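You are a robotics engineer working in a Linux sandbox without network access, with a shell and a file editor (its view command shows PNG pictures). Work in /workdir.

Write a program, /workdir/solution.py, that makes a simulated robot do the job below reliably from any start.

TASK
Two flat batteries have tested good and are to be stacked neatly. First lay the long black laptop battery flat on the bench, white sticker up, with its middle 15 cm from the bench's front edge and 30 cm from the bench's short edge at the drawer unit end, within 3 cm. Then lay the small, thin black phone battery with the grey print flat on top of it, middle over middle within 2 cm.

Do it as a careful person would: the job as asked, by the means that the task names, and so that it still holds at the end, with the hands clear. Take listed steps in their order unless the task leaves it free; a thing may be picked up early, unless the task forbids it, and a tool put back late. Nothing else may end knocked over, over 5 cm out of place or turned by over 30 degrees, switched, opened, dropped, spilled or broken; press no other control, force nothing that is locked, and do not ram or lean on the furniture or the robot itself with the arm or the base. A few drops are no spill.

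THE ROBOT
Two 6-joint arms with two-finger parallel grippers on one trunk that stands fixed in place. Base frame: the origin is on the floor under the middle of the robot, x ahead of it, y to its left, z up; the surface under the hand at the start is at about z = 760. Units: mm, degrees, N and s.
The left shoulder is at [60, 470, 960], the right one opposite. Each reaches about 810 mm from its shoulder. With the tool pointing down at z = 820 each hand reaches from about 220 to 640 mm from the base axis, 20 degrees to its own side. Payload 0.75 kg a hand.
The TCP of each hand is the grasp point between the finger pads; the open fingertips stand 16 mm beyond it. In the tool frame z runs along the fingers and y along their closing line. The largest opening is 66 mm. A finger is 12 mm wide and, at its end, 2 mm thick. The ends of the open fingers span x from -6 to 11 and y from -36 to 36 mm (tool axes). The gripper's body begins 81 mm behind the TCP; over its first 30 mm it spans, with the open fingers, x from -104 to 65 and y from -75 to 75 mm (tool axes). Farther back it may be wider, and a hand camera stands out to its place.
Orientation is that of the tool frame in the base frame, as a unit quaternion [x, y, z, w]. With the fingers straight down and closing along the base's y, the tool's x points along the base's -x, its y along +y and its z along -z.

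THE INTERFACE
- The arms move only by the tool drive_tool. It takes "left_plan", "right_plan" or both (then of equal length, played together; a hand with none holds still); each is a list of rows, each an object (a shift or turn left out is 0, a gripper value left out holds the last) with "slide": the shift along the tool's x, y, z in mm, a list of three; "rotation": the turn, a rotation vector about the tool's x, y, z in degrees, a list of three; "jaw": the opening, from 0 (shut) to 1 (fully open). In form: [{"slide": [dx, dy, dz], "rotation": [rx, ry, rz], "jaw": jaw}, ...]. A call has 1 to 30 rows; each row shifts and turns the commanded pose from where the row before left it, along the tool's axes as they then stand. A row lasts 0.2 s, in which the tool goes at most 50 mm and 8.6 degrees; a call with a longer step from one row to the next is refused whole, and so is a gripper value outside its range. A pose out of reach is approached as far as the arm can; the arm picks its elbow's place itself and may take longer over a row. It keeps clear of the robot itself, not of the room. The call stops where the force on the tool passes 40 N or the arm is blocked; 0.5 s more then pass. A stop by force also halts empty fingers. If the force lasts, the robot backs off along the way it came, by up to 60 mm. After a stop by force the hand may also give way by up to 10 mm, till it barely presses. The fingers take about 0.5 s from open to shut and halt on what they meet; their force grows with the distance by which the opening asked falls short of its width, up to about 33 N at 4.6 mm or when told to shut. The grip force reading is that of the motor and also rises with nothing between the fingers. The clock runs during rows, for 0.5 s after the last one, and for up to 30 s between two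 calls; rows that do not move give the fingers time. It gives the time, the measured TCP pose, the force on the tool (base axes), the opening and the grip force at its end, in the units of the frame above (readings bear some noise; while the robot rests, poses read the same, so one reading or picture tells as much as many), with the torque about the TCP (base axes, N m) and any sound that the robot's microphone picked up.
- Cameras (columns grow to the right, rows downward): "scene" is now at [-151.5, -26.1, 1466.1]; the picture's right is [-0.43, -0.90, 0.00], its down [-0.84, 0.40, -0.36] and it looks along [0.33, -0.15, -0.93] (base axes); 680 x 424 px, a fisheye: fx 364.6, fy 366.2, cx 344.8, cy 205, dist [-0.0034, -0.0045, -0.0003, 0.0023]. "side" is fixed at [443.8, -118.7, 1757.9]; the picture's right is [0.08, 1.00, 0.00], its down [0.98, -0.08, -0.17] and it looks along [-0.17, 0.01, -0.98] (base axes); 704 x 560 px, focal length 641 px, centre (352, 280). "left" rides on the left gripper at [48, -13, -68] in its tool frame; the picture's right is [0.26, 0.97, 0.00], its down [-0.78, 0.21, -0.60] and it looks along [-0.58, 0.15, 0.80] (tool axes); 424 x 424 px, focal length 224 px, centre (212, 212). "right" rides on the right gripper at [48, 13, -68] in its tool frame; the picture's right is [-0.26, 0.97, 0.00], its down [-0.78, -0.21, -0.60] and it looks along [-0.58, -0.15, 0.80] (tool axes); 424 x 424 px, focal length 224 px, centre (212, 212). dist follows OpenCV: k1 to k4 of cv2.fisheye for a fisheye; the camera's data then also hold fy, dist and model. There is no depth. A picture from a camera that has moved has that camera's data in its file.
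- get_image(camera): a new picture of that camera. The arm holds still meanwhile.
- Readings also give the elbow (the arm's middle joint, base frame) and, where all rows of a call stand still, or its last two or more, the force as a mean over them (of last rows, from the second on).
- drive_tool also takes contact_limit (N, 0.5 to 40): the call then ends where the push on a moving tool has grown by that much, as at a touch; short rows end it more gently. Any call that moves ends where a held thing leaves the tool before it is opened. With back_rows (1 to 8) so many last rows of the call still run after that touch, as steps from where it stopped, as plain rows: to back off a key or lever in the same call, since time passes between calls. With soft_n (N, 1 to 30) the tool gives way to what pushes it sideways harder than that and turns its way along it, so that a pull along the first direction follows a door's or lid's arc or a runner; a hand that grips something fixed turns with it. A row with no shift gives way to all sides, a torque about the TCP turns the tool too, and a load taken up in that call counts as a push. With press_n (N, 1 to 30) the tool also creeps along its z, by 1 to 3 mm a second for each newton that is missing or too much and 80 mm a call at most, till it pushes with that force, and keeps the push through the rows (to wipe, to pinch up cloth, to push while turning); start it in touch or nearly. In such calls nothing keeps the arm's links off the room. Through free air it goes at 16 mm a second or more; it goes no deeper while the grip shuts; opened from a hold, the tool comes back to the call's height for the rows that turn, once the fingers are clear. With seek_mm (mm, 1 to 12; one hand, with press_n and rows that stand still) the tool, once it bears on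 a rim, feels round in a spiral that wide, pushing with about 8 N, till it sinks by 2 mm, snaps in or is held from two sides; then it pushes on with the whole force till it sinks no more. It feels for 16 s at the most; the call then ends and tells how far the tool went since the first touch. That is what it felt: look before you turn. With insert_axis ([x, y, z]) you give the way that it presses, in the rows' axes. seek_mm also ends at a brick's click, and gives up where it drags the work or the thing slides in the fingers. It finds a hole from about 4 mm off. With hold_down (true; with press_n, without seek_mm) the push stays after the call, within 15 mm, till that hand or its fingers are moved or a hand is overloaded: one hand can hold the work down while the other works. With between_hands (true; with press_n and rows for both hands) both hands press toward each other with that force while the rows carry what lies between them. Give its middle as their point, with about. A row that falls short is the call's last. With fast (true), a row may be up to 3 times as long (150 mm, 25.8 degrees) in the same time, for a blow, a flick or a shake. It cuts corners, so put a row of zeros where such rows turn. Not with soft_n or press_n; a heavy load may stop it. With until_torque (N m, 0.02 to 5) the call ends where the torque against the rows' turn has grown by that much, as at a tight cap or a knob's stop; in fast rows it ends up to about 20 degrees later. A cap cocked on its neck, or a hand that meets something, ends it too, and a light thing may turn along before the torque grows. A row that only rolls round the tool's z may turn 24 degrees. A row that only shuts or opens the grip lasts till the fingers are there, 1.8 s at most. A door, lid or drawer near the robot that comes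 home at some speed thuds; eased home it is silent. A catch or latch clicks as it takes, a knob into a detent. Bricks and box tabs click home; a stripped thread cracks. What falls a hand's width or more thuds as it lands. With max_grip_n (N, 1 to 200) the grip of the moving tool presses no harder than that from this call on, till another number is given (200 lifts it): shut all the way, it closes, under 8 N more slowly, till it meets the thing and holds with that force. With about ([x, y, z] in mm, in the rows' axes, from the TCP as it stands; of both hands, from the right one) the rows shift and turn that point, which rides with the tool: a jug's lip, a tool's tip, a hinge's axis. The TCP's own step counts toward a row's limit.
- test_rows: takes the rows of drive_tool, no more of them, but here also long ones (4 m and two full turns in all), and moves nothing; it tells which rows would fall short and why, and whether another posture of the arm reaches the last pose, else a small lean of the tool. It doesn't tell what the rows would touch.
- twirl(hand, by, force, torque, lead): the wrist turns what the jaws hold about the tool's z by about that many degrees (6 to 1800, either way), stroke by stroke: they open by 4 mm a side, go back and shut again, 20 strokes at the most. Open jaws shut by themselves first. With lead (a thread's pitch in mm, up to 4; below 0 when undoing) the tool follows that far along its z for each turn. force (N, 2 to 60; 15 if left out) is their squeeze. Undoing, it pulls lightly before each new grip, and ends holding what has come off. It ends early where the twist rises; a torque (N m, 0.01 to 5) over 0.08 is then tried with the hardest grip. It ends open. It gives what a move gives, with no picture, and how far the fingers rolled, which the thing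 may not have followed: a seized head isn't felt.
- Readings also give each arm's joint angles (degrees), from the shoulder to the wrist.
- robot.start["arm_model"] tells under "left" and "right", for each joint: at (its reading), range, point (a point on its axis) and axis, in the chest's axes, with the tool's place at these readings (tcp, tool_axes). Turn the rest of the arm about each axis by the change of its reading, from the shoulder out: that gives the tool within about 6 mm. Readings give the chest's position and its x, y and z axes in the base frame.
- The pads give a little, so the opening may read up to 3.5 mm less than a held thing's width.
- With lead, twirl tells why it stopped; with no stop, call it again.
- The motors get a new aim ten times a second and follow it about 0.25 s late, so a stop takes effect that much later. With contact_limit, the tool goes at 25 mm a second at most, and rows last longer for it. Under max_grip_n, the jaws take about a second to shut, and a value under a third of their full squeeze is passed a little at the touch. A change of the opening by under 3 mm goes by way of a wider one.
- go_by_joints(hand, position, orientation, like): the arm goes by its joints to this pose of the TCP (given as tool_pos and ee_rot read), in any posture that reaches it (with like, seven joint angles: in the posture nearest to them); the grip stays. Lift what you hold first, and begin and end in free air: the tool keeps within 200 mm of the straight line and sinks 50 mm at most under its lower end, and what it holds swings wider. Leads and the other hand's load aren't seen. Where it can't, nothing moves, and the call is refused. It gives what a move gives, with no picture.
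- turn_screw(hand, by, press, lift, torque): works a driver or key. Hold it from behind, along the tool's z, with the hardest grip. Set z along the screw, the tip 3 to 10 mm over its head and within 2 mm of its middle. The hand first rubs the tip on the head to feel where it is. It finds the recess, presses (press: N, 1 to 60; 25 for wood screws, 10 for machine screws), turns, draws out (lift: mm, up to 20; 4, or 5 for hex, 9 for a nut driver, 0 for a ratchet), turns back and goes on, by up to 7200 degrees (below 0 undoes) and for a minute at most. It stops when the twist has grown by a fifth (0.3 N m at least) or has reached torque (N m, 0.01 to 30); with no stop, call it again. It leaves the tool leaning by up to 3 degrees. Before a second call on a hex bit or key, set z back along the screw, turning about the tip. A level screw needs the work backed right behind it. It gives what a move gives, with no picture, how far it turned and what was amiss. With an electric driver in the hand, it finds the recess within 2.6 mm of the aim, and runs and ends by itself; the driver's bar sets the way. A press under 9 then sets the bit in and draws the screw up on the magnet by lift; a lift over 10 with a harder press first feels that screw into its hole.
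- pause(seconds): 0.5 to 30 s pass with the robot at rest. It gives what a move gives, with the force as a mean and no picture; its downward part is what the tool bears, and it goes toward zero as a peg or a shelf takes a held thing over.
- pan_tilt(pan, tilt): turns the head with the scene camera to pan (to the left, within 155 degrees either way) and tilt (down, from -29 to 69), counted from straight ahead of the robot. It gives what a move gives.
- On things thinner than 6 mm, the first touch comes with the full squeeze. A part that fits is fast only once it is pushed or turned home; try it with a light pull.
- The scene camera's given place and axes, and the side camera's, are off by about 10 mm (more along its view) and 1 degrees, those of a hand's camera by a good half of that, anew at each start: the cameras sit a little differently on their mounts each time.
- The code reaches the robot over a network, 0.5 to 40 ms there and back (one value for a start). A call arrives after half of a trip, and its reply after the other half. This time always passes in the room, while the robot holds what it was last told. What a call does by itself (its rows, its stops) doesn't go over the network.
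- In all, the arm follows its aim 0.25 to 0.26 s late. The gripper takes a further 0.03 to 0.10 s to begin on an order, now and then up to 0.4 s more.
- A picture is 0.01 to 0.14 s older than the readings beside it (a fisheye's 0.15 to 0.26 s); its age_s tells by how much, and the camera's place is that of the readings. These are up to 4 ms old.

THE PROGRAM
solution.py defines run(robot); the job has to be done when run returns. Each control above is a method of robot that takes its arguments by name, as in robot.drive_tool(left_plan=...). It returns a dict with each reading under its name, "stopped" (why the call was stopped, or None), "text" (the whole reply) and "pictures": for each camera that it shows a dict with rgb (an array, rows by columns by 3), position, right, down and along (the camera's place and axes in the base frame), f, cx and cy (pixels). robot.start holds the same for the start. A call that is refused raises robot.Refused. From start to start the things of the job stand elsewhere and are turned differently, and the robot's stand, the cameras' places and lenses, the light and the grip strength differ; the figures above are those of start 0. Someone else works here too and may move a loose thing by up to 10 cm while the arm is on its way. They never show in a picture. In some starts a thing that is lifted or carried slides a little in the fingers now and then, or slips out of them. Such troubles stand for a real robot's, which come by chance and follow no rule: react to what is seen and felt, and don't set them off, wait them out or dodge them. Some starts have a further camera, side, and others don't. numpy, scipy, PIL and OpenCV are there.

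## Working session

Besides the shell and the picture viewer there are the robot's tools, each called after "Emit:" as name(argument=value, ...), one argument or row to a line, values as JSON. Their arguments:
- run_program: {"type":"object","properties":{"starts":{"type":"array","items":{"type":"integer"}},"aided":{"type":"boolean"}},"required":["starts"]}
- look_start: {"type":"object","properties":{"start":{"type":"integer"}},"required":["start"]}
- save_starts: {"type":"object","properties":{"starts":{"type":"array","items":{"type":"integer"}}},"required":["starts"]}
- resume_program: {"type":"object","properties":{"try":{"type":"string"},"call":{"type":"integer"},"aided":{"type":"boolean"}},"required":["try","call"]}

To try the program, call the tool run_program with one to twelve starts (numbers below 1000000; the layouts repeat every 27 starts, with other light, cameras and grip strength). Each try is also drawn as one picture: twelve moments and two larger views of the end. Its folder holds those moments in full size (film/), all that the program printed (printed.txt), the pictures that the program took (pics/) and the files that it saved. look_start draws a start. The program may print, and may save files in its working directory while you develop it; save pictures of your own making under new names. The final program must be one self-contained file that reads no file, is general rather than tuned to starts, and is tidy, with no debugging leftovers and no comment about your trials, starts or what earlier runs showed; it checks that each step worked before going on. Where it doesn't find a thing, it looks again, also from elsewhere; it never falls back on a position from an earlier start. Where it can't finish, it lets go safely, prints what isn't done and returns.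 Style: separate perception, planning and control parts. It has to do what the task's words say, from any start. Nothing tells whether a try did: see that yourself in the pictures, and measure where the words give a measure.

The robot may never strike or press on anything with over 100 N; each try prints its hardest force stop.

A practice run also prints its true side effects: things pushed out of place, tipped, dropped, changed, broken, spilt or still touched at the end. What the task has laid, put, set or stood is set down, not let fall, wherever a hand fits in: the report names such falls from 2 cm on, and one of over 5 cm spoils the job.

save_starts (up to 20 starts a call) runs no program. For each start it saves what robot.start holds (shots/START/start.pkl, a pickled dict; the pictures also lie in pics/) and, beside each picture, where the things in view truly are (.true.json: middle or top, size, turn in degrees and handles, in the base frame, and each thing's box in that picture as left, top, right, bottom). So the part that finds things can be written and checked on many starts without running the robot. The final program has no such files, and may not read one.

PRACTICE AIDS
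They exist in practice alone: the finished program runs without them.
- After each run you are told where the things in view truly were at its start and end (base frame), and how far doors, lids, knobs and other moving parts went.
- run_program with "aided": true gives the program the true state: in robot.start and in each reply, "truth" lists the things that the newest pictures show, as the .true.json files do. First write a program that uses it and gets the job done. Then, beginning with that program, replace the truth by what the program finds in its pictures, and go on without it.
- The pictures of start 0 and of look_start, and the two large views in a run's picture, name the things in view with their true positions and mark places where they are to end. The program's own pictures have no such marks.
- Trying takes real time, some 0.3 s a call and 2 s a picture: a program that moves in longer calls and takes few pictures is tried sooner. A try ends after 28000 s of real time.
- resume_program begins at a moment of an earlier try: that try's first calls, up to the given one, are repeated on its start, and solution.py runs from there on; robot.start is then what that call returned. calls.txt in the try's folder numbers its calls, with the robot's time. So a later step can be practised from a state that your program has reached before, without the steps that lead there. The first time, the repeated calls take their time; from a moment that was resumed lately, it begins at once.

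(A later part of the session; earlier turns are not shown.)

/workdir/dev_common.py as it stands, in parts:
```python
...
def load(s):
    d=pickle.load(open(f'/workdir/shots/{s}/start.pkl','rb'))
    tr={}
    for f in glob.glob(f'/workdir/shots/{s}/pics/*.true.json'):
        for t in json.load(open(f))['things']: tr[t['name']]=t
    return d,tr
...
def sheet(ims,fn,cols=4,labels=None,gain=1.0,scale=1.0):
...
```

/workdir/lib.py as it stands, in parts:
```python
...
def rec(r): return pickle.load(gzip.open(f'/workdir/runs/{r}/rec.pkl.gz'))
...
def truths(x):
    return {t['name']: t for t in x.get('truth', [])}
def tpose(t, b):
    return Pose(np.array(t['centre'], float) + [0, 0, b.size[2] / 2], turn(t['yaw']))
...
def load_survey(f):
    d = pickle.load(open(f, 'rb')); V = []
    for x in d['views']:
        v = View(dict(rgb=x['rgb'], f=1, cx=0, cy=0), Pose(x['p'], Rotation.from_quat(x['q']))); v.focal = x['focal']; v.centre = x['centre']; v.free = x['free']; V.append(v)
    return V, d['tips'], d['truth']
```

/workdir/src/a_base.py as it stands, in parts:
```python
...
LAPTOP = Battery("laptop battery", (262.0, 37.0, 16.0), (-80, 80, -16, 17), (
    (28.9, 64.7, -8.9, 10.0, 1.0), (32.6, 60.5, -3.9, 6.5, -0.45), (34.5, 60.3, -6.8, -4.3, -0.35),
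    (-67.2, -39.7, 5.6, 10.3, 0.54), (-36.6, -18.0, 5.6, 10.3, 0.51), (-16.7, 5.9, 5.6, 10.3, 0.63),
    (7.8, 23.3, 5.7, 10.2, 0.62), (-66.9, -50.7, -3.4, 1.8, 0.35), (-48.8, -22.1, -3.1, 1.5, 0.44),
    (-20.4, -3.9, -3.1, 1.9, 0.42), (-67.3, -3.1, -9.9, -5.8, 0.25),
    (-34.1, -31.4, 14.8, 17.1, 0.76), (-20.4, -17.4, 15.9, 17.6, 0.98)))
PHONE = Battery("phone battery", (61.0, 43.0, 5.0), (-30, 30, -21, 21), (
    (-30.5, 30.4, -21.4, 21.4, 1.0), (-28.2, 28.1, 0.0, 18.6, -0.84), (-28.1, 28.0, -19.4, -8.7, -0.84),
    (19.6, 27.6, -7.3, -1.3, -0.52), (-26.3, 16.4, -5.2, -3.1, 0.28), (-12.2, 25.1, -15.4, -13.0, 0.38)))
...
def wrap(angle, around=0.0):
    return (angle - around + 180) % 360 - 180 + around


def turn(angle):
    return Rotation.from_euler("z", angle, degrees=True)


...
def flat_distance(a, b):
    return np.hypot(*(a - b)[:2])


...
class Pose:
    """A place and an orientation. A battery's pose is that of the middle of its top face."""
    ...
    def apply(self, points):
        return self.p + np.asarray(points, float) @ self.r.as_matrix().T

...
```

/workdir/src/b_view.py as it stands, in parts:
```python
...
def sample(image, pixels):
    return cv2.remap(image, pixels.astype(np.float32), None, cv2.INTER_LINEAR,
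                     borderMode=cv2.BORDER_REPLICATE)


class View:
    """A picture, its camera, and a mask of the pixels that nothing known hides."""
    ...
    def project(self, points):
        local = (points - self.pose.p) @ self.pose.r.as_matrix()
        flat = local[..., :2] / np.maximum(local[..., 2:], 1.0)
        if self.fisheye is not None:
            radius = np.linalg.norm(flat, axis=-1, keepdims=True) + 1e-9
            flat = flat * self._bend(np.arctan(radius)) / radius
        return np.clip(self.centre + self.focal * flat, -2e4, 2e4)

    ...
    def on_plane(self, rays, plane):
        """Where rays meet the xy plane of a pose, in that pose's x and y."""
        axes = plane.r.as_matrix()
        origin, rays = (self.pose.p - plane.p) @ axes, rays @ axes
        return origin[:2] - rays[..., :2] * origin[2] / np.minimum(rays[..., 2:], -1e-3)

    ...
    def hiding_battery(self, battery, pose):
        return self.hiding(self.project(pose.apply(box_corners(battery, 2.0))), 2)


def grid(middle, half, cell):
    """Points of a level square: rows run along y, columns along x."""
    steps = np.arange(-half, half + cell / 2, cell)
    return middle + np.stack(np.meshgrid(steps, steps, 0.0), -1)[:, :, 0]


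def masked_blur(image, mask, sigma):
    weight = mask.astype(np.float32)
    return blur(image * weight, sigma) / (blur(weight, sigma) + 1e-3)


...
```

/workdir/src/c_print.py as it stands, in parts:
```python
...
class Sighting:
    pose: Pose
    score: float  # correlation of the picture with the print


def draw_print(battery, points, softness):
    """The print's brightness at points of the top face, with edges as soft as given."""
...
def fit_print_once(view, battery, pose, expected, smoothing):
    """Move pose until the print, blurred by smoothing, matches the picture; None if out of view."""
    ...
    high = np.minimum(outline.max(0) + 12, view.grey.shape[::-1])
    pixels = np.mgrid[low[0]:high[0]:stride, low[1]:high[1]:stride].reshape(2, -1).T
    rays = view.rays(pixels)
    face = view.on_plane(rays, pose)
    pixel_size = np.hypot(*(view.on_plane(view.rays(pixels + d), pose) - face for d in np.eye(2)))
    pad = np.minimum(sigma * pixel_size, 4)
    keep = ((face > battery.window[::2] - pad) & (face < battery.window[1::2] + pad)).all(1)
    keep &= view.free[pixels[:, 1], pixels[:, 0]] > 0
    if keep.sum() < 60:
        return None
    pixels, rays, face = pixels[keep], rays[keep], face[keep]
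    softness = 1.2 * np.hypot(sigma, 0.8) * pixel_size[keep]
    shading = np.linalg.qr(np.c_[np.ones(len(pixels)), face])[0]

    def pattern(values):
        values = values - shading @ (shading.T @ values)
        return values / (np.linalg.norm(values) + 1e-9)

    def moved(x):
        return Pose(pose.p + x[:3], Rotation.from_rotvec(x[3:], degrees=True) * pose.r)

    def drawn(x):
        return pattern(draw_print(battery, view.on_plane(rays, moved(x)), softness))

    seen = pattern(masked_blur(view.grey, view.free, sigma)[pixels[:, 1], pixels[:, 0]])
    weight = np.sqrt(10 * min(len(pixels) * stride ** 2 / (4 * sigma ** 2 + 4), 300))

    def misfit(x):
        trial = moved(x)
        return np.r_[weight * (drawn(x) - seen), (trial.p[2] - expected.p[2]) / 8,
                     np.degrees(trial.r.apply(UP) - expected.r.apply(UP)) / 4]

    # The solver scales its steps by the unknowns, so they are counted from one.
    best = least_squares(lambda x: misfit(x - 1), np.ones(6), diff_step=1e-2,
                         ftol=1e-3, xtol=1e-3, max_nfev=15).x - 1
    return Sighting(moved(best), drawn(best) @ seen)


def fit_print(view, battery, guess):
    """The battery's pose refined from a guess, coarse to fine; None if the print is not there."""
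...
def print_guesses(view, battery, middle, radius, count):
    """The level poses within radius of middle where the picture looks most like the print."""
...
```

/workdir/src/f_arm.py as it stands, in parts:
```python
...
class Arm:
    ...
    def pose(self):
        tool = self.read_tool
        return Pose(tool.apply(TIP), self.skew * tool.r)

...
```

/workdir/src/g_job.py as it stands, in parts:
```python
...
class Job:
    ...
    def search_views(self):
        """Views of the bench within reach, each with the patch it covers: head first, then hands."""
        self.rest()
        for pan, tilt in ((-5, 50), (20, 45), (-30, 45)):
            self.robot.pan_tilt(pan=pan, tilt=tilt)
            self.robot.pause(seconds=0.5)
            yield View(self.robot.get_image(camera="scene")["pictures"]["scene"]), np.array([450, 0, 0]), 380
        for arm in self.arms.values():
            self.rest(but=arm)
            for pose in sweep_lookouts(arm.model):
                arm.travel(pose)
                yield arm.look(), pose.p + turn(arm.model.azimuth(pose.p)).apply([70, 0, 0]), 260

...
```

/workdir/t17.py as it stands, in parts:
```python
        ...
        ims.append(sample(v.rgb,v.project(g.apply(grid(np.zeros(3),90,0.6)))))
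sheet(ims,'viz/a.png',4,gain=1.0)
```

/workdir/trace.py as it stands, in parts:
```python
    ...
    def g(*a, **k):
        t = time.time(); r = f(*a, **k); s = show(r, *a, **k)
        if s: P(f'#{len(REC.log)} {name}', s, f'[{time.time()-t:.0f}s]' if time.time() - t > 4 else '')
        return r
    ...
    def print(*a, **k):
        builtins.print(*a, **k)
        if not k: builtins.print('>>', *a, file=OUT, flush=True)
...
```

```bash
cd /workdir && cat > t19.py <<'EOF'
from lib import *
import dataclasses
BIG=dataclasses.replace(PHONE,window=(-34,34,-25,25))
ims=[];lab=[]
for r in sorted(glob.glob('runs/011*')):
    st,log=rec(r[5:]); x=[x for n,k,x in log if n=='get_image' and k['camera']=='scene'][0]
    v=View(x['pictures']['scene']); T=truths(x); g=tpose(T[PHONE.name],PHONE)
    for B in (PHONE,BIG):
        out=[]
        for G in print_guesses(v,B,np.array([450,0,765.]),380,5):
            S=[fit_print(v,B,Pose(G.p,G.r*turn(f))) for f in (0,180)]
            s=max(filter(None,S),key=lambda s:s.score,default=None)
            out.append(('T' if flat_distance(G.p,g.p)<40 else 'f')+('%.2f z%.0f t%.0f'%(s.score,s.pose.p[2],s.pose.tilt) if s else '-'))
            if s and flat_distance(G.p,g.p)>40 and len(ims)<12: ims.append(sample(v.rgb,v.project(s.pose.apply(grid(np.zeros(3),60,0.6))))); lab.append(out[-1])
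        print(r[9:],B.window[1],out)
sheet(ims,'viz/a.png',6,lab,gain=1.3)
EOF
python t19.py
```

```text
start1 30 ['T0.97 z760 t1', 'f0.92 z789 t11', 'f0.85 z777 t1', 'f0.84 z787 t21', 'f-']
start1 34 ['T0.96 z765 t1', 'f-', 'T0.96 z765 t1', 'T-', 'f-']
start11 30 ['T0.97 z767 t1', 'f0.91 z798 t19', 'f0.91 z786 t6', 'f0.89 z791 t17', 'f0.90 z785 t11']
start11 34 ['T0.96 z768 t2', 'f-', 'f-', 'f-', 'f-']
start16 30 ['f0.92 z785 t14', 'f-', 'f0.89 z786 t14', 'f0.88 z786 t14', 'f-']
start16 34 ['T0.97 z761 t4', 'f-', 'f-', 'f-', 'f-']
start17 30 ['f0.88 z777 t11', 'f0.88 z791 t15', 'T0.94 z763 t1', 'f0.87 z779 t12', 'f0.87 z786 t16']
start17 34 ['T0.95 z766 t1', 'f-', 'f-', 'f-', 'f-']
start19 30 ['f0.93 z783 t14', 'f-', 'f0.86 z787 t14', 'f0.87 z785 t15', 'f-']
start19 34 ['T0.96 z767 t3', 'f-', 'f-', 'f-', 'f-']
start2 30 ['T0.95 z758 t1', 'f0.93 z779 t5', 'f-', 'f0.89 z798 t6', 'f0.88 z778 t21']
start2 34 ['T0.95 z759 t1', 'f-', 'f-', 'f-', 'f-']
start25 30 ['f0.88 z784 t12', 'f0.87 z789 t15', 'f-', 'f0.90 z791 t13', 'f0.89 z795 t16']
start25 34 ['T0.97 z762 t3', 'f-', 'f-', 'f-', 'f-']
start26 30 ['f0.88 z773 t8', 'f0.88 z789 t12', 'f0.88 z800 t16', 'f-', 'f-']
start26 34 ['T0.92 z777 t2', 'f-', 'f-', 'f-', 'f-']
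start3 30 ['T0.97 z779 t3', 'f0.91 z786 t18', 'f0.86 z793 t20', 'f0.92 z776 t1', 'f0.84 z780 t14']
start3 34 ['T0.96 z786 t3', 'f-', 'f-', 'T0.96 z786 t3', 'f-']
start4 30 ['f0.87 z789 t15', 'f0.88 z774 t10', 'f-', 'f0.89 z789 t12', 'f0.87 z771 t15']
start4 34 ['T0.92 z772 t2', 'f-', 'f-', 'f-', 'f-']
```

View /workdir/viz/a.png

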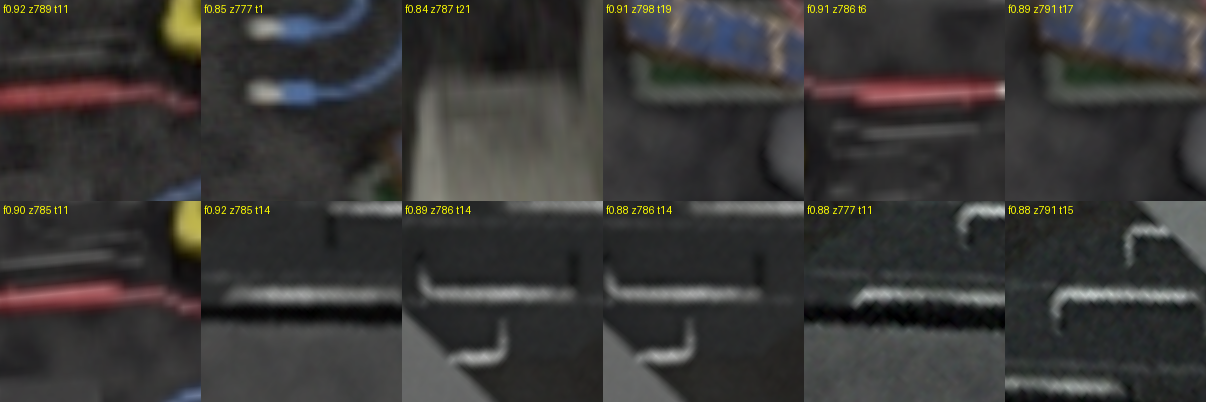

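```bash
cd /workdir && python - <<'EOF'
s=open('src/a_base.py').read()
s=s.replace('(-30, 30, -21, 21)','(-34, 34, -25, 25)')
open('src/a_base.py','w').write(s)
s=open('src/c_print.py').read()
old=s[s.index("    if keep.sum() < 60:"):s.index("    def pattern")]
new='''    if keep.sum() < 60:
        return None
    grey = masked_blur(view.grey, view.free, sigma)[pixels[:, 1], pixels[:, 0]]
    softness = 1.2 * np.hypot(sigma, 0.8) * pixel_size
    # Something lighter may lie right beside the battery, such as the other one's sticker.
    model = np.c_[np.ones(len(face)), face, draw_print(battery, face, softness)]
    excess = grey - model @ np.linalg.lstsq(model[keep], grey[keep], rcond=None)[0]
    rim = (abs(face) > np.array(battery.size[:2]) / 2 - INSET).any(1)
    keep &= ~rim | (excess < np.percentile(excess[keep], DROP))
    rays, face, grey, softness = rays[keep], face[keep], grey[keep], softness[keep]
    shading = np.linalg.qr(np.c_[np.ones(len(face)), face])[0]

'''
s=s.replace(old,new).replace("seen = pattern(masked_blur(view.grey, view.free, sigma)[pixels[:, 1], pixels[:, 0]])","seen = pattern(grey)").replace("min(len(pixels) * stride","min(len(seen) * stride")
s+="INSET=0;DROP=90\n"
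open('src/c_print.py','w').write(s)
EOF
cat > t18.py <<'EOF'
import lib
from lib import *
D=[];F=[]
for f in ['data/surv_010_start0_197.pkl','data/surv_010_start13_189.pkl','data/surv_010_start7_154.pkl']+[sorted(glob.glob(f'runs/011_start{k}/surv*'))[-1] for k in (1,2,3,17,11)]:
    V,tips,T=load_survey(f); g=tpose(T[PHONE.name],PHONE)
    for v in V[::2]:
        G=[G for G in print_guesses(v,PHONE,g.p,60,1)][0]
        D.append((v,Pose(G.p,G.r*turn(180*(abs(wrap(G.yaw-g.yaw))>90)))))
for r in sorted(glob.glob('runs/011*')):
    st,log=rec(r[5:]); x=[x for n,k,x in log if n=='get_image' and k['camera']=='scene'][0]
    v=View(x['pictures']['scene']); g=tpose(truths(x)[PHONE.name],PHONE)
    F+=[(v,G) for G in print_guesses(v,PHONE,np.array([450,0,765.]),380,6) if flat_distance(G.p,g.p)>60]
    V,tips,T=load_survey(sorted(glob.glob(r+'/surv*'))[0]); b=tpose(T[LAPTOP.name],LAPTOP)
    F+=[(V[0],G) for G in print_guesses(V[0],PHONE,b.p,140,3)]
def sc(v,G,flip):
    s=Sighting(Pose(G.p,G.r*turn(flip)),0)
    for sm in (3.,1.5,.6): s=s and fit_print_once(v,PHONE,s.pose,G,sm)
    return s.score if s else 0
for ins,drop in ((0,100),(0,92),(0,88),(2,92),(2,88),(2,84),(-1,85)):
    lib.INSET=ins; lib.DROP=drop
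    print(ins,drop,np.array([sc(v,G,0) for v,G in D]),'flip %.2f'%max(sc(v,G,180) for v,G in D),'false',np.sort([sc(v,G,f) for v,G in F for f in (0,180)])[-4:])
EOF
python t18.py
```

```text
0 100 [0.7  0.69 0.69 0.7  0.87 0.85 0.7  0.68 0.7  0.67 0.7  0.67 0.93 0.9  0.67 0.66] flip 0.85 false [0.85 0.86 0.86 0.87]
0 92 [0.96 0.94 0.96 0.95 0.97 0.96 0.97 0.93 0.89 0.87 0.91 0.86 0.97 0.94 0.88 0.84] flip 0.87 false [0.89 0.89 0.89 0.9 ]
0 88 [0.96 0.94 0.96 0.96 0.97 0.96 0.97 0.93 0.89 0.87 0.91 0.87 0.97 0.94 0.88 0.85] flip 0.88 false [0.89 0.89 0.89 0.9 ]
2 92 [0.97 0.94 0.97 0.96 0.97 0.96 0.97 0.94 0.91 0.88 0.92 0.88 0.97 0.95 0.9  0.85] flip 0.87 false [0.88 0.88 0.89 0.9 ]
2 88 [0.97 0.94 0.98 0.96 0.97 0.96 0.97 0.95 0.91 0.89 0.93 0.89 0.97 0.95 0.91 0.86] flip 0.88 false [0.9 0.9 0.9 0.9]
2 84 [0.97 0.95 0.98 0.97 0.98 0.96 0.97 0.95 0.93 0.91 0.94 0.9  0.98 0.96 0.92 0.87] flip 0.88 false [0.91 0.91 0.91 0.91]
-1 85 [0.96 0.94 0.96 0.94 0.97 0.95 0.95 0.91 0.89 0.87 0.9  0.82 0.96 0.94 0.88 0.78] flip 0.88 false [0.89 0.9  0.9  0.91]
```

```bash
cd /workdir && python - <<'EOF'
s=open('t18.py').read()
s=s[:s.index('def sc(')]+'''
lib.INSET=2; lib.DROP=88
def sc(v,G,flip):
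    s=Sighting(Pose(G.p,G.r*turn(flip)),0)
    for sm in (3.,1.5,.6): s=s and fit_print_once(v,PHONE,s.pose,G,sm)
    return s
ims=[];lab=[]
def add(v,s): 
    ims.append(sample(v.rgb,v.project(s.pose.apply(grid(np.zeros(3),60,0.5))))); lab.append('%.2f z%.0f t%.0f'%(s.score,s.pose.p[2],s.pose.tilt))
for v,G in D[8:12]+D[14:]: add(v,sc(v,G,0))
L=sorted([(v,s) for v,G in F for f in (0,180) for s in [sc(v,G,f)] if s],key=lambda t:-t[1].score)
for v,s in L[:24:2]: add(v,s)
sheet(ims,'viz/a.png',6,lab,gain=1.0)
'''
open('t20.py','w').write(s)
EOF
python t20.py
```

```text
(no output)
```

View /workdir/viz/a.png

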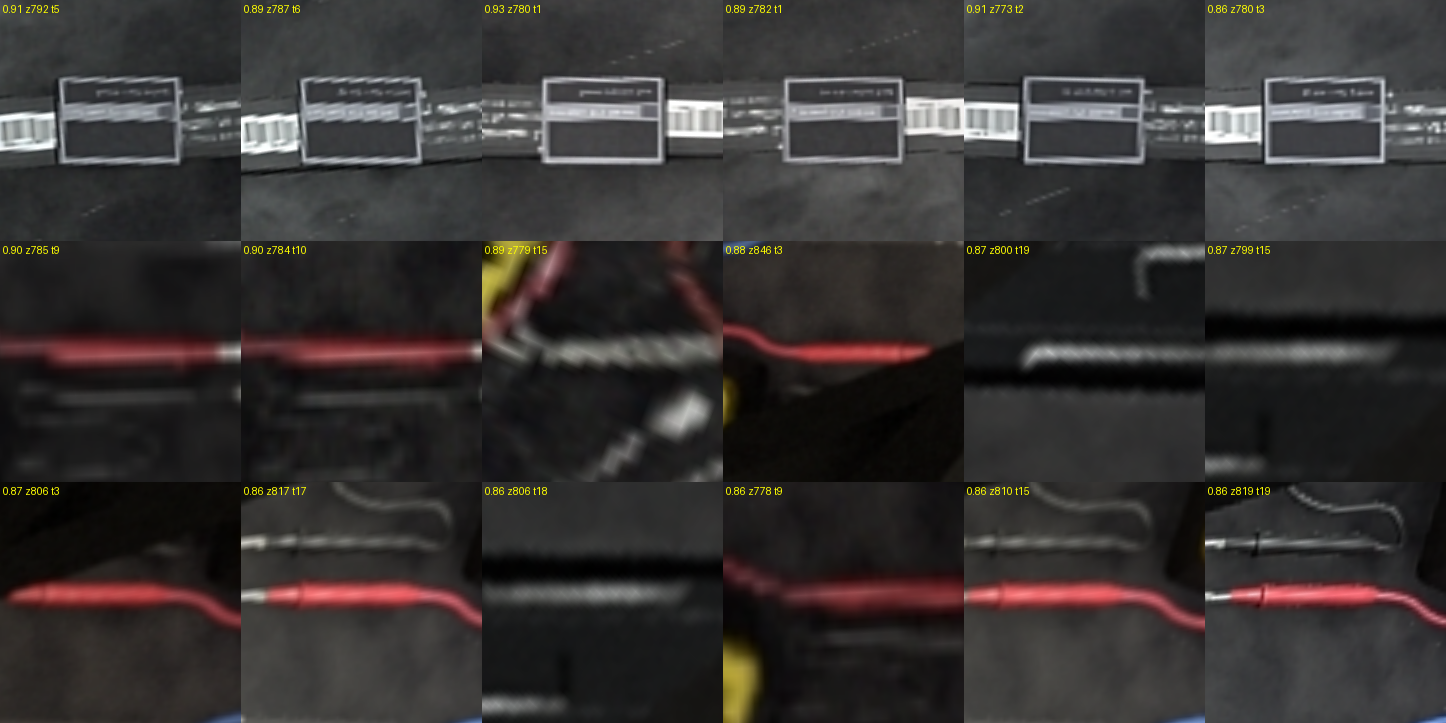

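```bash
cd /workdir && python - <<'EOF'
s=open('src/c_print.py').read()
s=s.replace("INSET=0;DROP=90\n","").replace("- INSET","- 2").replace("DROP","88")
s=s.replace("    score: float  # correlation of the picture with the print\n","    score: float  # correlation of the picture with the print\n    proof: float = 0\n")
s=s.replace('''    return Sighting(moved(best), drawn(best) @ seen)''','''    x0, x1, y0, y1 = PROOF[battery]
    face = view.on_plane(rays, moved(best))
    part = ((face > (x0, y0)) & (face < (x1, y1))).all(1)
    proof = np.nan
    if part.sum() > 30:
        q = np.linalg.qr(np.c_[np.ones(part.sum()), face[part]])[0]
        a, b = [v - q @ (q.T @ v) for v in (drawn(best)[part], seen[part])]
        proof = a @ b / np.linalg.norm(a) / np.linalg.norm(b), a @ b / (a @ a)
    return Sighting(moved(best), drawn(best) @ seen, proof)''')
s+="PROOF={PHONE:(-40,40,4,30),LAPTOP:(-85,22,-20,20)}\n"
open('src/c_print.py','w').write(s)
EOF
cat > t21.py <<'EOF'
from lib import *
R={}
def add(k,s):
    if s: R.setdefault(k,[]).append((s.score,*(s.proof if isinstance(s.proof,tuple) else (np.nan,np.nan)),s.pose.p[2],s.pose.tilt))
def go(v,T,mid,rad,tag,n):
    for B in (PHONE,LAPTOP):
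        if B.name not in T: continue
        g=tpose(T[B.name],B); hit=None
        for G in print_guesses(v,B,np.r_[mid[:2],760+B.size[2]],rad,n):
            for f in ((0,180) if B is PHONE else (0,)):
                s=fit_print(v,B,Pose(G.p,G.r*turn(f)))
                if not s: continue
                ok=flat_distance(s.pose.p,g.p)<60 and abs(wrap(s.pose.yaw-g.yaw))<10
                flip=flat_distance(s.pose.p,g.p)<60 and abs(wrap(s.pose.yaw-g.yaw))>170 and B is PHONE
                if ok and (not hit or s.score>hit.score): hit=s
                if not ok: add((B.name,tag,'flip' if flip else 'false'),s)
        add((B.name,tag,'true'),hit)
        if hit: v=v.hiding_battery(B,hit.pose)
for r in sorted(glob.glob('runs/011*'))[int(sys.argv[1])::2]:
    st,log=rec(r[5:]); x=[x for n,k,x in log if n=='get_image' and k['camera']=='scene'][0]
    go(View(x['pictures']['scene']),truths(x),np.array([450,0]),380,'head',7)
    S=sorted(glob.glob(r+'/surv*'))
    for f in (S[0],S[-1]):
        V,tips,T=load_survey(f)
        for v in V[1:3]: go(v,T,np.mean([T[b.name]['centre'] for b in (PHONE,LAPTOP)],0),260,'surv',6)
pickle.dump(R,open(f'/tmp/R{sys.argv[1]}.pkl','wb'))
EOF
export OMP_NUM_THREADS=1 OPENBLAS_NUM_THREADS=1; (python t21.py 0 & python t21.py 1; wait); cat > t22.py <<'EOF'
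from lib import *
R={}
for i in (0,1):
    for k,v in pickle.load(open(f'/tmp/R{i}.pkl','rb')).items(): R.setdefault(k,[]).extend(v)
for k in sorted(R):
    a=np.array(R[k]); a=a[np.argsort(np.nan_to_num(a[:,1],nan=2))]; a=a[:6] if k[2]=='true' else a[-6:]
    print(k,len(R[k]),' | '.join('%.2f %.2f %.2f z%.0f t%.0f'%tuple(x) for x in a))
EOF
python t22.py
```

```text
('laptop battery', 'head', 'false') 46 0.82 0.58 0.61 z755 t9 | 0.86 0.59 0.29 z760 t12 | 0.80 0.60 0.54 z786 t18 | 0.84 0.64 0.68 z776 t18 | 0.84 0.65 0.68 z782 t18 | 0.84 0.65 0.71 z766 t13
('laptop battery', 'head', 'true') 10 0.95 0.83 0.65 z780 t2 | 0.95 0.84 0.69 z789 t6 | 0.95 0.85 0.72 z773 t1 | 0.95 0.85 0.65 z779 t3 | 0.97 0.89 0.67 z774 t4 | 0.97 0.91 0.68 z785 t5
('laptop battery', 'surv', 'false') 130 0.85 0.39 0.35 z760 t15 | 0.82 0.39 0.37 z748 t19 | 0.82 0.39 0.35 z766 t19 | 0.84 0.40 0.24 z784 t2 | 0.84 0.42 0.37 z749 t20 | 0.85 0.44 0.38 z757 t16
('laptop battery', 'surv', 'true') 26 0.95 0.81 0.96 z765 t5 | 0.93 0.82 0.97 z779 t7 | 0.94 0.82 0.98 z774 t9 | 0.94 0.82 1.06 z766 t4 | 0.95 0.82 0.76 z772 t6 | 0.94 0.83 0.80 z772 t6
('phone battery', 'head', 'false') 61 0.89 0.65 0.59 z779 t15 | 0.88 0.67 0.63 z781 t11 | 0.85 0.67 0.62 z789 t12 | 0.84 0.72 1.25 z763 t8 | 0.90 0.73 0.67 z785 t9 | 0.90 0.75 0.72 z784 t10
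('phone battery', 'head', 'flip') 5 0.82 0.08 0.07 z756 t6 | 0.90 0.70 0.70 z767 t17 | 0.90 0.87 0.72 z762 t23 | 0.90 0.89 0.75 z777 t23 | 0.89 0.90 0.75 z777 t23
('phone battery', 'head', 'true') 10 0.94 0.87 1.05 z772 t0 | 0.94 0.88 1.04 z769 t1 | 0.97 0.92 1.03 z761 t2 | 0.96 0.93 1.01 z757 t1 | 0.97 0.94 0.97 z761 t2 | 0.97 0.94 1.02 z764 t1
('phone battery', 'surv', 'false') 11 0.84 0.30 0.12 z766 t19 | 0.80 0.30 0.15 z788 t13 | 0.81 0.35 0.36 z769 t22 | 0.86 0.44 0.41 z790 t23 | 0.80 0.50 0.53 z776 t18 | 0.86 0.72 0.71 z746 t15
('phone battery', 'surv', 'flip') 8 0.90 0.89 1.09 z734 t14 | 0.90 0.89 1.09 z736 t14 | 0.87 0.90 1.04 z785 t22 | 0.88 0.92 1.15 z783 t20 | 0.91 0.95 1.08 z767 t15 | 0.91 0.95 1.08 z766 t17
('phone battery', 'surv', 'true') 40 0.86 0.79 1.02 z780 t3 | 0.89 0.82 1.08 z786 t6 | 0.89 0.83 0.97 z781 t1 | 0.90 0.83 1.07 z775 t3 | 0.91 0.84 1.04 z778 t2 | 0.91 0.86 1.11 z789 t6
```

```bash
cd /workdir && grep -n "!!" runs/011*/out.txt | cut -c1-120; sed -n '/#21 choose/,/Done/p' runs/011_start11/out.txt | cut -c1-200 | head -120
```

```text
runs/011_start1/out.txt:59:!! stopped in row 1 (right hand): the force on the tool passed its limit at 40 N (the reading
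runs/011_start11/out.txt:31:!! stopped in row 5 (right hand): the held thing left the tool; the commanded pose is now th
runs/011_start11/out.txt:146:!! stopped in row 1 (left hand): the force on the tool passed its limit at 40 N (the readin
runs/011_start2/out.txt:79:!! stopped in row 1 (left hand): the force on the tool passed its limit at 40 N (the readings
runs/011_start26/out.txt:30:!! stopped in row 1 (right hand): the held thing left the tool; the commanded pose is now th
runs/011_start3/out.txt:63:!! stopped in row 1 (left hand): the force on the tool passed its limit at 40 N (the readings
#21 choose_grip Grip(side='right', heading=180, lean=12, twist=180) spare 76 110 place ([356.  -30.4 776. ] y90.0 t0.0) 
#25 observe laptop ([ 484.7 -119.   769.3] y-90.6 t0.0) s0.95 tip-top [-1.4 -6.  89.1] hand [180.8  12.9  -1.5] skew [ 0.5 -1.3  0. ] T[485.0, -108.0, 768.0] y-90 t0 
#26 move    r at [ 484.8 -119.   824. ] err [ 0.1 -0.  -0.3] F [0.3, -1.7, 3.6] w 59.2 
#27 observe laptop ([ 485.4 -116.8  770.8] y-90.3 t0.0) s0.94 tip-top [-2.2  0.6 53.3] hand [179.9  13.   -0.5] skew [ 1.4 -1.9  0. ] T[485.0, -108.0, 768.0] y-90 t0 
#28 move    r at [ 484.6 -117.2  792.8] err [-0.8 -0.3 -0.9] F [-19.7, -14.8, 2.4] w 59.2 
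#31 observe laptop ([ 397.7 -104.3  775.3] y-93.8 t0.0) s0.93 tip-top [-13.4 -85.8 145.2] hand [183.5  12.1   3.7] skew [ 2.6  0.7 -0.1] T[402.0, -94.0, 768.0] y-92 t0 [9s]
>> Setback: the laptop battery has been moved.
#40 measure_scene [([ 207.3 -329.7  760. ] y-0.5 t0.0), {laptop: ([ 409.2 -106.4  772. ] y-92.1 t0.0), phone : ([298.8 176.5 764.2] y99.1 t0.0)}] uv [200. 225.  12.] T[402.0, -94.0, 768.0] y-92 t0 T[2
#40 measure_scene uverr [-2. -1.] [7s]
#40 choose_grip Grip(side='right', heading=180, lean=12, twist=180) spare 132 108 place ([359.9 -31.  776. ] y89.5 t0.0) 
#44 observe laptop ([ 402.3 -107.4  769. ] y-92.4 t0.0) s0.96 tip-top [ 2.3 -9.1 92.5] hand [180.   12.7  -1.1] skew [ 0.1 -0.8  0. ] T[402.0, -94.0, 768.0] y-92 t0 
#45 move    r at [ 403.5 -107.4  824.4] err [ 1.2 -0.   0.4] F [4.1, 3.3, 6.2] w 59.2 
#46 observe laptop ([ 403.4 -104.   770.2] y-92.1 t0.0) s0.94 tip-top [-3.4 -0.2 54.2] hand [179.7  13.2  -0.7] skew [ 1.2 -1.6  0. ] T[402.0, -94.0, 768.0] y-92 t0 
#47 move    r at [ 402.5 -104.5  791.8] err [-0.9 -0.5 -1.4] F [-13.1, -14.6, 2.0] w 59.2 
#48 observe laptop ([ 402.6 -102.4  770.8] y-92.0 t0.0) s0.91 tip-top [-2.1 -0.  21. ] hand [180.   12.8   2.2] skew [ 1.9  0.5 -0. ] T[402.0, -94.0, 768.0] y-92 t0 
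#49 move    r at [ 402.6 -101.8  781.8] err [-0.   0.6  0. ] F [1.1, 0.6, 5.5] w 59.2 
#50 observe laptop ([ 403.5 -102.5  771.1] y-92.0 t0.0) s0.92 tip-top [ 0.6  1.  10.7] hand [180.1  12.1  -0.6] skew [ 1.7 -0.4 -0. ] T[402.0, -94.0, 768.0] y-92 t0 
#51 move    r at [ 403.4 -103.5  759.8] err [-0.1 -1.   0.7] F [-4.5, -4.0, 5.6] w 59.2 
#52 observe laptop ([ 403.3 -102.3  772.8] y-92.1 t0.0) s0.93 tip-top [ -1.2  -0.1 -12.9] hand [180.   12.6  -2.7] skew [ 2.5 -2.8  0. ] T[402.0, -94.0, 768.0] y-92 t0 
#53 set_jaws r 0 -> 36.7 at [ 402.9 -103.5  759.4] 
#54 move    r at [ 396.2 -110.4  761.6] err [ -6.7  -6.9 -16.9] F [-1.6, -2.1, -13.5] w 36.7 
#55 move    r at [ 404.8 -103.1  780.8] err [1.8 0.4 2.4] F [4.3, 3.4, -11.7] w 36.7 
#56 look_at_load load [ -3.9  -0.1 -12.7] [179.8  11.3  -1.6] s0.92 at ([ 404.3 -102.1  794. ] y-92.1 t2.2) T[403.0, -94.0, 790.0] y-92 t2 
#57 move    r at [394.  -81.7 787.3] err [1.9 2.6 8.8] F [-13.6, -15.9, 0.6] w 36.7 
#58 move    r at [392.7 -83.2 780.4] err [0.6 1.2 1.9] F [-6.4, -7.5, 2.7] w 36.7 
#59 move    r at [378.3 -66.7 777.1] err [-1.2 -1.1 -1.4] F [-14.0, -16.8, -0.2] w 36.7 
!! stopped in row 5 (right hand): the held thing left the tool; the commanded pose is now the measured one | 
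#60 move    r at [367.5 -46.3 781.3] err [0.7 0.6 2.7] F [-5.4, -8.1, 0.4] w 0.0 
#61 move    r at [365.6 -47.9 823.3] err [-2.  -1.6 -3. ] F [-2.8, -1.9, -9.2] w 0.0 
#62 set_jaws r 66.0 -> 66.0 at [365.9 -47.9 823.9] 
>> Setback: the laptop battery slipped out of the fingers.
#71 measure_scene [([ 205.2 -329.   760. ] y-1.0 t0.0), {laptop: ([380.  -57.  771.8] y-90.9 t0.0), phone : ([298.5 175.7 764.3] y99.0 t0.0)}] uv [170.  275.   11.8] T[373.0, -45.0, 768.0] y-91 t0 T[2
#71 measure_scene uverr [-3.  0.] [4s]
#71 choose_grip Grip(side='left', heading=0, lean=18, twist=180) spare 42 74 place ([360.4 -31.6 776. ] y89.0 t0.0) 
#76 observe laptop ([377.3 -45.1 780. ] y-91.0 t0.0) s0.94 tip-top [12.6  2.4 76.8] hand [-0.3 15.9  5.3] skew [ 2.  -5.4  0.1] T[373.0, -45.0, 768.0] y-91 t0 
#77 move    l at [376.7 -44.5 830.3] err [-0.7  0.5 -5.1] F [14.1, -19.4, -2.0] w 59.2 
#78 observe laptop ([376.  -45.  781.7] y-90.5 t0.0) s0.90 tip-top [-0.4  0.7 48.6] hand [-0.1 17.  -1.1] skew [ 2.8 -4.5  0. ] T[373.0, -45.0, 768.0] y-91 t0 
#79 move    l at [378.9 -44.2 810.2] err [2.9 0.8 5. ] F [4.1, -3.8, 3.8] w 59.2 
#80 move    l at [376.9 -46.  806.2] err [ 0.9 -1.1  0.9] F [3.0, -2.6, 6.0] w 59.2 
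#81 observe laptop ([375.5 -44.9 782.2] y-90.3 t0.0) s0.86 tip-top [ 1.1  1.4 24. ] hand [-0.4 18.5 -0.1] skew [ 2.6 -4.4  0. ] T[373.0, -45.0, 768.0] y-91 t0 
#82 move    l at [374.8 -44.8 794.1] err [-0.7  0.1  0.4] F [1.8, -0.9, 5.6] w 59.2 
#83 observe laptop ([375.2 -44.9 781.8] y-90.3 t0.0) s0.82 tip-top [-0.1 -0.3 12.2] hand [-0.5 17.9 -0.5] skew [ 2.9 -4.   0. ] T[373.0, -45.0, 768.0] y-91 t0 
#84 move    l at [375.4 -44.3 769.4] err [ 0.3  0.6 -0.9] F [2.8, -2.3, 5.0] w 59.2 
#87 observe laptop ([381.4 -45.8 781.4] y-91.3 t0.0) s0.93 tip-top [ -1.   -7.5 137.3] hand [ 1.3 17.9  1.3] skew [ 2.1 -6.   0.1] T[373.0, -45.0, 768.0] y-91 t0 [7s]
#88 move    l at [381.9 -47.  843.9] err [ 0.5 -1.2  7. ] F [-11.5, 15.5, 0.3] w 59.2 
#89 observe laptop ([376.4 -44.9 781.6] y-90.7 t0.0) s0.92 tip-top [ 1.9  5.5 62.2] hand [-0.4 17.8 -0.7] skew [ 2.5 -4.5  0. ] T[373.0, -45.0, 768.0] y-91 t0 
#90 move    l at [378.6 -46.1 808.7] err [ 2.1 -1.2  3.5] F [4.1, -2.7, 6.0] w 59.2 
#91 move    l at [375.1 -44.5 801.1] err [-1.4  0.4 -4. ] F [4.8, -5.7, 4.0] w 59.2 
#92 observe laptop ([375.6 -44.8 782.3] y-90.2 t0.0) s0.85 tip-top [-0.3 -0.6 18.9] hand [-0.6 17.7 -0.4] skew [ 2.8 -4.2  0. ] T[373.0, -45.0, 768.0] y-91 t0 
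#93 move    l at [375.  -45.7 772.5] err [-0.6 -0.9  1.8] F [2.6, -2.8, 5.7] w 59.2 
#96 observe laptop ([381.2 -45.6 781.3] y-91.4 t0.0) s0.93 tip-top [ -0.4  -7.2 135.4] hand [ 1.2 17.9  0.9] skew [ 2.1 -6.1  0.1] T[373.0, -45.0, 768.0] y-91 t0 [9s]
#97 move    l at [383.2 -47.7 846.4] err [ 2.  -2.2  9.6] F [-10.3, 12.2, 1.5] w 59.2 
#98 move    l at [381.4 -46.1 837.7] err [ 0.3 -0.5  0.9] F [-9.2, 9.8, 2.2] w 59.2 
#99 observe laptop ([375.8 -45.1 781.3] y-90.7 t0.0) s0.91 tip-top [ 0.9  5.7 56.4] hand [-0.8 17.6 -1.3] skew [ 2.7 -4.4  0. ] T[373.0, -45.0, 768.0] y-91 t0 
#100 move    l at [376.9 -45.4 807.9] err [ 1.2 -0.3  3.1] F [11.1, -13.9, 1.0] w 59.2 
#101 observe laptop ([375.6 -44.8 782.4] y-90.3 t0.0) s0.86 tip-top [ 0.6  1.4 25.5] hand [-0.3 18.3 -0.1] skew [ 2.7 -4.2  0. ] T[373.0, -45.0, 768.0] y-91 t0 
#102 move    l at [374.7 -45.2 790.8] err [-0.9 -0.5 -3. ] F [4.3, -3.4, 4.8] w 59.2 
#103 move    l at [374.2 -44.3 790.1] err [-1.4  0.5 -3.7] F [10.3, -13.0, -2.9] w 59.2 
#104 move    l at [374.  -43.6 788.1] err [-1.6  1.2 -5.7] F [13.8, -18.5, -5.6] w 59.2 
#105 move    l at [374.8 -44.3 791.3] err [-0.8  0.5 -2.5] F [-0.2, -0.7, -8.8] w 59.2 
#106 observe laptop ([375.3 -44.7 781.8] y-90.3 t0.0) s0.82 tip-top [-0.4 -0.5  9.5] hand [-0.2 17.5 -0.7] skew [ 2.9 -3.8 -0. ] T[373.0, -45.0, 768.0] y-91 t0 
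#107 move    l at [379.9 -48.1 784.2] err [ 4.5 -3.4 13.8] F [2.4, -3.4, 5.7] w 59.2 
#108 move    l at [376.1 -44.5 769.6] err [ 0.7  0.2 -0.7] F [0.8, 0.7, 4.9] w 59.2 
#111 observe laptop ([381.  -45.5 781.3] y-91.3 t0.0) s0.94 tip-top [ -1.8  -6.2 137.9] hand [ 1.2 18.3  1.4] skew [ 2.2 -5.8  0. ] T[373.0, -45.0, 768.0] y-91 t0 [10s]
#112 move    l at [383.8 -45.6 846. ] err [ 2.9 -0.1  9.2] F [-4.6, 4.8, 3.8] w 59.2 [4s]
#113 move    l at [381.1 -44.7 835.5] err [ 0.2  0.8 -1.3] F [-12.9, 15.8, 1.3] w 59.2 
#114 observe laptop ([375.9 -44.9 781.3] y-90.7 t0.0) s0.91 tip-top [-0.3  5.3 54.1] hand [-0.5 17.3 -1.7] skew [ 2.9 -4.4 -0. ] T[373.0, -45.0, 768.0] y-91 t0 
#115 move    l at [376.3 -45.5 805.6] err [ 0.5 -0.6  0.7] F [12.2, -15.2, -1.8] w 59.2 
#116 observe laptop ([375.5 -44.6 782.2] y-90.3 t0.0) s0.86 tip-top [ 0.8  0.9 23.4] hand [-0.2 18.3  0. ] skew [ 2.7 -4.5 -0. ] T[373.0, -45.0, 768.0] y-91 t0 
#117 move    l at [376.7 -46.  795.8] err [ 1.2 -1.4  2.2] F [1.2, -1.5, 5.8] w 59.2 [4s]
#118 move    l at [375.2 -45.  792.3] err [-0.3 -0.3 -1.3] F [3.2, -3.8, 6.2] w 59.2 
#119 observe laptop ([375.3 -45.  781.9] y-90.3 t0.0) s0.82 tip-top [-0.  -0.1 10.5] hand [-0.1 17.8 -0.6] skew [ 2.9 -3.9 -0. ] T[373.0, -45.0, 768.0] y-91 t0 
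#120 move    l at [375.1 -43.9 769.9] err [-0.2  1.1 -0.4] F [2.4, -3.2, 5.6] w 59.2 
#123 observe laptop ([381.3 -45.8 781.2] y-91.5 t0.0) s0.94 tip-top [ -0.8  -6.8 138.5] hand [ 1.5 18.   1.2] skew [ 2.2 -5.9  0. ] T[373.0, -45.0, 768.0] y-91 t0 [9s]
#124 move    l at [383.3 -45.4 845. ] err [2.  0.3 8.3] F [-6.2, 6.2, 3.7] w 59.2 [4s]
#125 move    l at [383.  -47.9 838. ] err [ 1.7 -2.2  1.3] F [-16.6, 21.0, 0.8] w 59.2 
#126 observe laptop ([376.1 -45.2 781.7] y-90.8 t0.0) s0.91 tip-top [ 2.5  7.  56.3] hand [-1.  17.9 -1.5] skew [ 2.7 -4.3 -0. ] T[373.0, -45.0, 768.0] y-91 t0 
#127 move    l at [375.  -43.1 799.5] err [-1.1  2.1 -5.7] F [13.3, -17.0, -3.2] w 59.2 
#128 move    l at [373.5 -43.6 798.6] err [-2.6  1.6 -6.6] F [7.1, -8.5, -6.4] w 59.2 
#129 move    l at [374.6 -44.8 802.5] err [-1.5  0.4 -2.7] F [5.2, -6.6, -7.1] w 59.2 
#130 observe laptop ([375.5 -44.8 782. ] y-90.4 t0.0) s0.85 tip-top [-0.  -1.  20.5] hand [-0.8 17.5  0.2] skew [ 2.8 -4.5 -0. ] T[373.0, -45.0, 768.0] y-91 t0 
#131 move    l at [377.3 -47.8 805.2] err [ 1.7 -3.  11.7] F [-0.7, -0.3, 4.8] w 59.2 
#132 move    l at [375.8 -45.7 795. ] err [ 0.2 -0.9  1.5] F [1.9, -2.4, 5.0] w 59.2 
#133 move    l at [373.6 -43.5 826.8] err [ -2.1   2.2 -13.1] F [-0.6, -1.6, -9.2] w 59.2 
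#134 set_jaws l 66.0 -> 66.0 at [375.2 -43.5 828.7] 
>> Setback: the fingers did not get round the laptop battery.
#144 measure_scene [([ 205.3 -329.2  760. ] y-1.0 t0.0), {laptop: ([380.  -57.2 771.9] y-91.3 t0.0), phone : ([299.1 176.  763.9] y99.0 t0.0)}] uv [170.  275.   11.9] T[373.0, -45.0, 768.0] y-91 t0 T[
#144 measure_scene uverr [-3.  0.] [9s]
#144 choose_grip Grip(side='right', heading=180, lean=12, twist=180) spare 116 108 place ([360.5 -31.9 776. ] y89.0 t0.0) 
#148 observe laptop ([376.1 -59.3 769.3] y-91.1 t0.0) s0.96 tip-top [ 3.8 -4.5 93.7] hand [179.9  13.2  -1.6] skew [ 0.4 -1.5  0. ] T[373.0, -45.0, 768.0] y-91 t0 
#149 move    r at [376. -59. 824.] err [-0.1  0.3 -0.3] F [3.3, 4.7, 6.2] w 59.2 
#150 observe laptop ([376.  -56.  770.3] y-90.7 t0.0) s0.94 tip-top [-3.  -0.  53.7] hand [179.5  13.   -0.8] skew [ 1.3 -2.1 -0. ] T[373.0, -45.0, 768.0] y-91 t0 
#151 move    r at [376.4 -56.5 791.9] err [ 0.4 -0.5 -1.4] F [-13.1, -16.2, 2.8] w 59.2 
#152 observe laptop ([374.5 -54.4 771. ] y-90.8 t0.0) s0.92 tip-top [-2.1 -2.  20.9] hand [180.   12.5   3.7] skew [ 2.1  1.3 -0.1] T[373.0, -45.0, 768.0] y-91 t0 
#153 move    r at [374.5 -52.7 782.7] err [-0.   1.8  0.7] F [11.1, 13.0, -2.4] w 59.2 
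#154 move    r at [372.4 -55.  779.5] err [-2.1 -0.6 -2.5] F [12.3, 14.4, -2.8] w 59.2 
#155 move    r at [373.9 -54.9 780.2] err [-0.6 -0.5 -1.8] F [-4.1, -4.9, -7.1] w 59.2 
#156 observe laptop ([375.7 -54.2 771.2] y-90.8 t0.0) s0.94 tip-top [-0.8  1.9  9. ] hand [179.9  11.9  -2.2] skew [ 2.1 -0.9 -0. ] T[373.0, -45.0, 768.0] y-91 t0 
#157 move    r at [375.1 -52.6 762.9] err [-0.7  1.6  3.7] F [-12.8, -15.1, 4.8] w 59.2 
#158 move    r at [376.  -53.5 759.2] err [0.3 0.7 0. ] F [-9.6, -11.6, 4.9] w 59.2 
#159 observe laptop ([375.2 -53.7 771.9] y-90.8 t0.0) s0.92 tip-top [  0.2  -0.8 -12.7] hand [179.9  12.7   0.8] skew [ 2.6  0.1 -0.1] T[373.0, -45.0, 768.0] y-91 t0 
#160 set_jaws r 0 -> 36.7 at [376.8 -53.5 759.3] 
#161 move    r at [373.7 -57.4 764.4] err [ -3.1  -3.9 -14. ] F [0.9, 2.6, -12.7] w 36.7 
#162 move    r at [376.3 -54.5 777.7] err [-0.5 -1.  -0.6] F [-1.7, -0.6, -12.5] w 36.7 
#163 look_at_load load [ -2.5  -0.2 -12.2] [179.8  11.7   2. ] s0.92 at ([376.7 -54.6 790.2] y-90.5 t0.9) T[374.0, -46.0, 787.0] y-90 t0 
#164 move    r at [369.7 -39.6 786.4] err [4.  1.8 7.9] F [-12.2, -16.3, -1.7] w 36.7 
#165 move    r at [366.9 -39.6 782.4] err [1.2 1.8 3.9] F [-10.5, -14.8, 0.4] w 36.7 
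#166 move    r at [354.  -28.2 778. ] err [-1.   0.1 -0.6] F [-13.3, -19.9, 0.1] w 36.7 
#167 look_at_load load [-1.5 -0.1 -8. ] [179.9  11.6   3.1] s0.91 at ([354.4 -28.3 786.1] y-91.1 t1.1) T[351.0, -19.0, 782.0] y-91 t1 
#168 move    r at [355.1 -28.7 781.9] err [-0.  -0.5 -0.9] F [-14.6, -17.8, -0.2] w 36.7 
#169 move    r at [355.8 -28.4 775.4] err [ 0.7 -0.1  0.5] F [-12.0, -16.7, 2.0] w 36.7 
#170 move    r at [356.4 -26.2 773.2] err [1.3 2.  1.6] F [-1.1, 1.1, 2.2] w 36.7 
#171 move    r at [356.1 -27.8 771. ] err [1.  0.5 0.8] F [2.6, 4.0, 2.6] w 36.7 
#172 move    r at [354.8 -29.1 767.3] err [-0.3 -0.9 -0.7] F [1.7, 1.8, 2.3] w 36.7 
#173 move    r at [354.5 -29.7 765. ] err [-0.6 -1.5  0.7] F [-4.6, -9.5, 3.4] w 36.7 
#174 move    r at [355.2 -29.1 764.4] err [ 0.1 -0.9  2.4] F [-12.8, -18.5, 7.7] w 36.7 
#175 move    r at [356.8 -26.1 763.8] err [1.7 2.1 2.4] F [-1.1, -3.5, 10.4] w 36.7 
#175 lower_until_touch err [ 1.7  2.1 -4.1] [13s]
#176 set_jaws r 59.0 -> 58.5 at [356.3 -25.6 760.5] 
#177 move    r at [354.3 -27.2 796.1] err [-2.  -1.7 -9.4] F [2.1, 0.6, -9.5] w 58.5 
```

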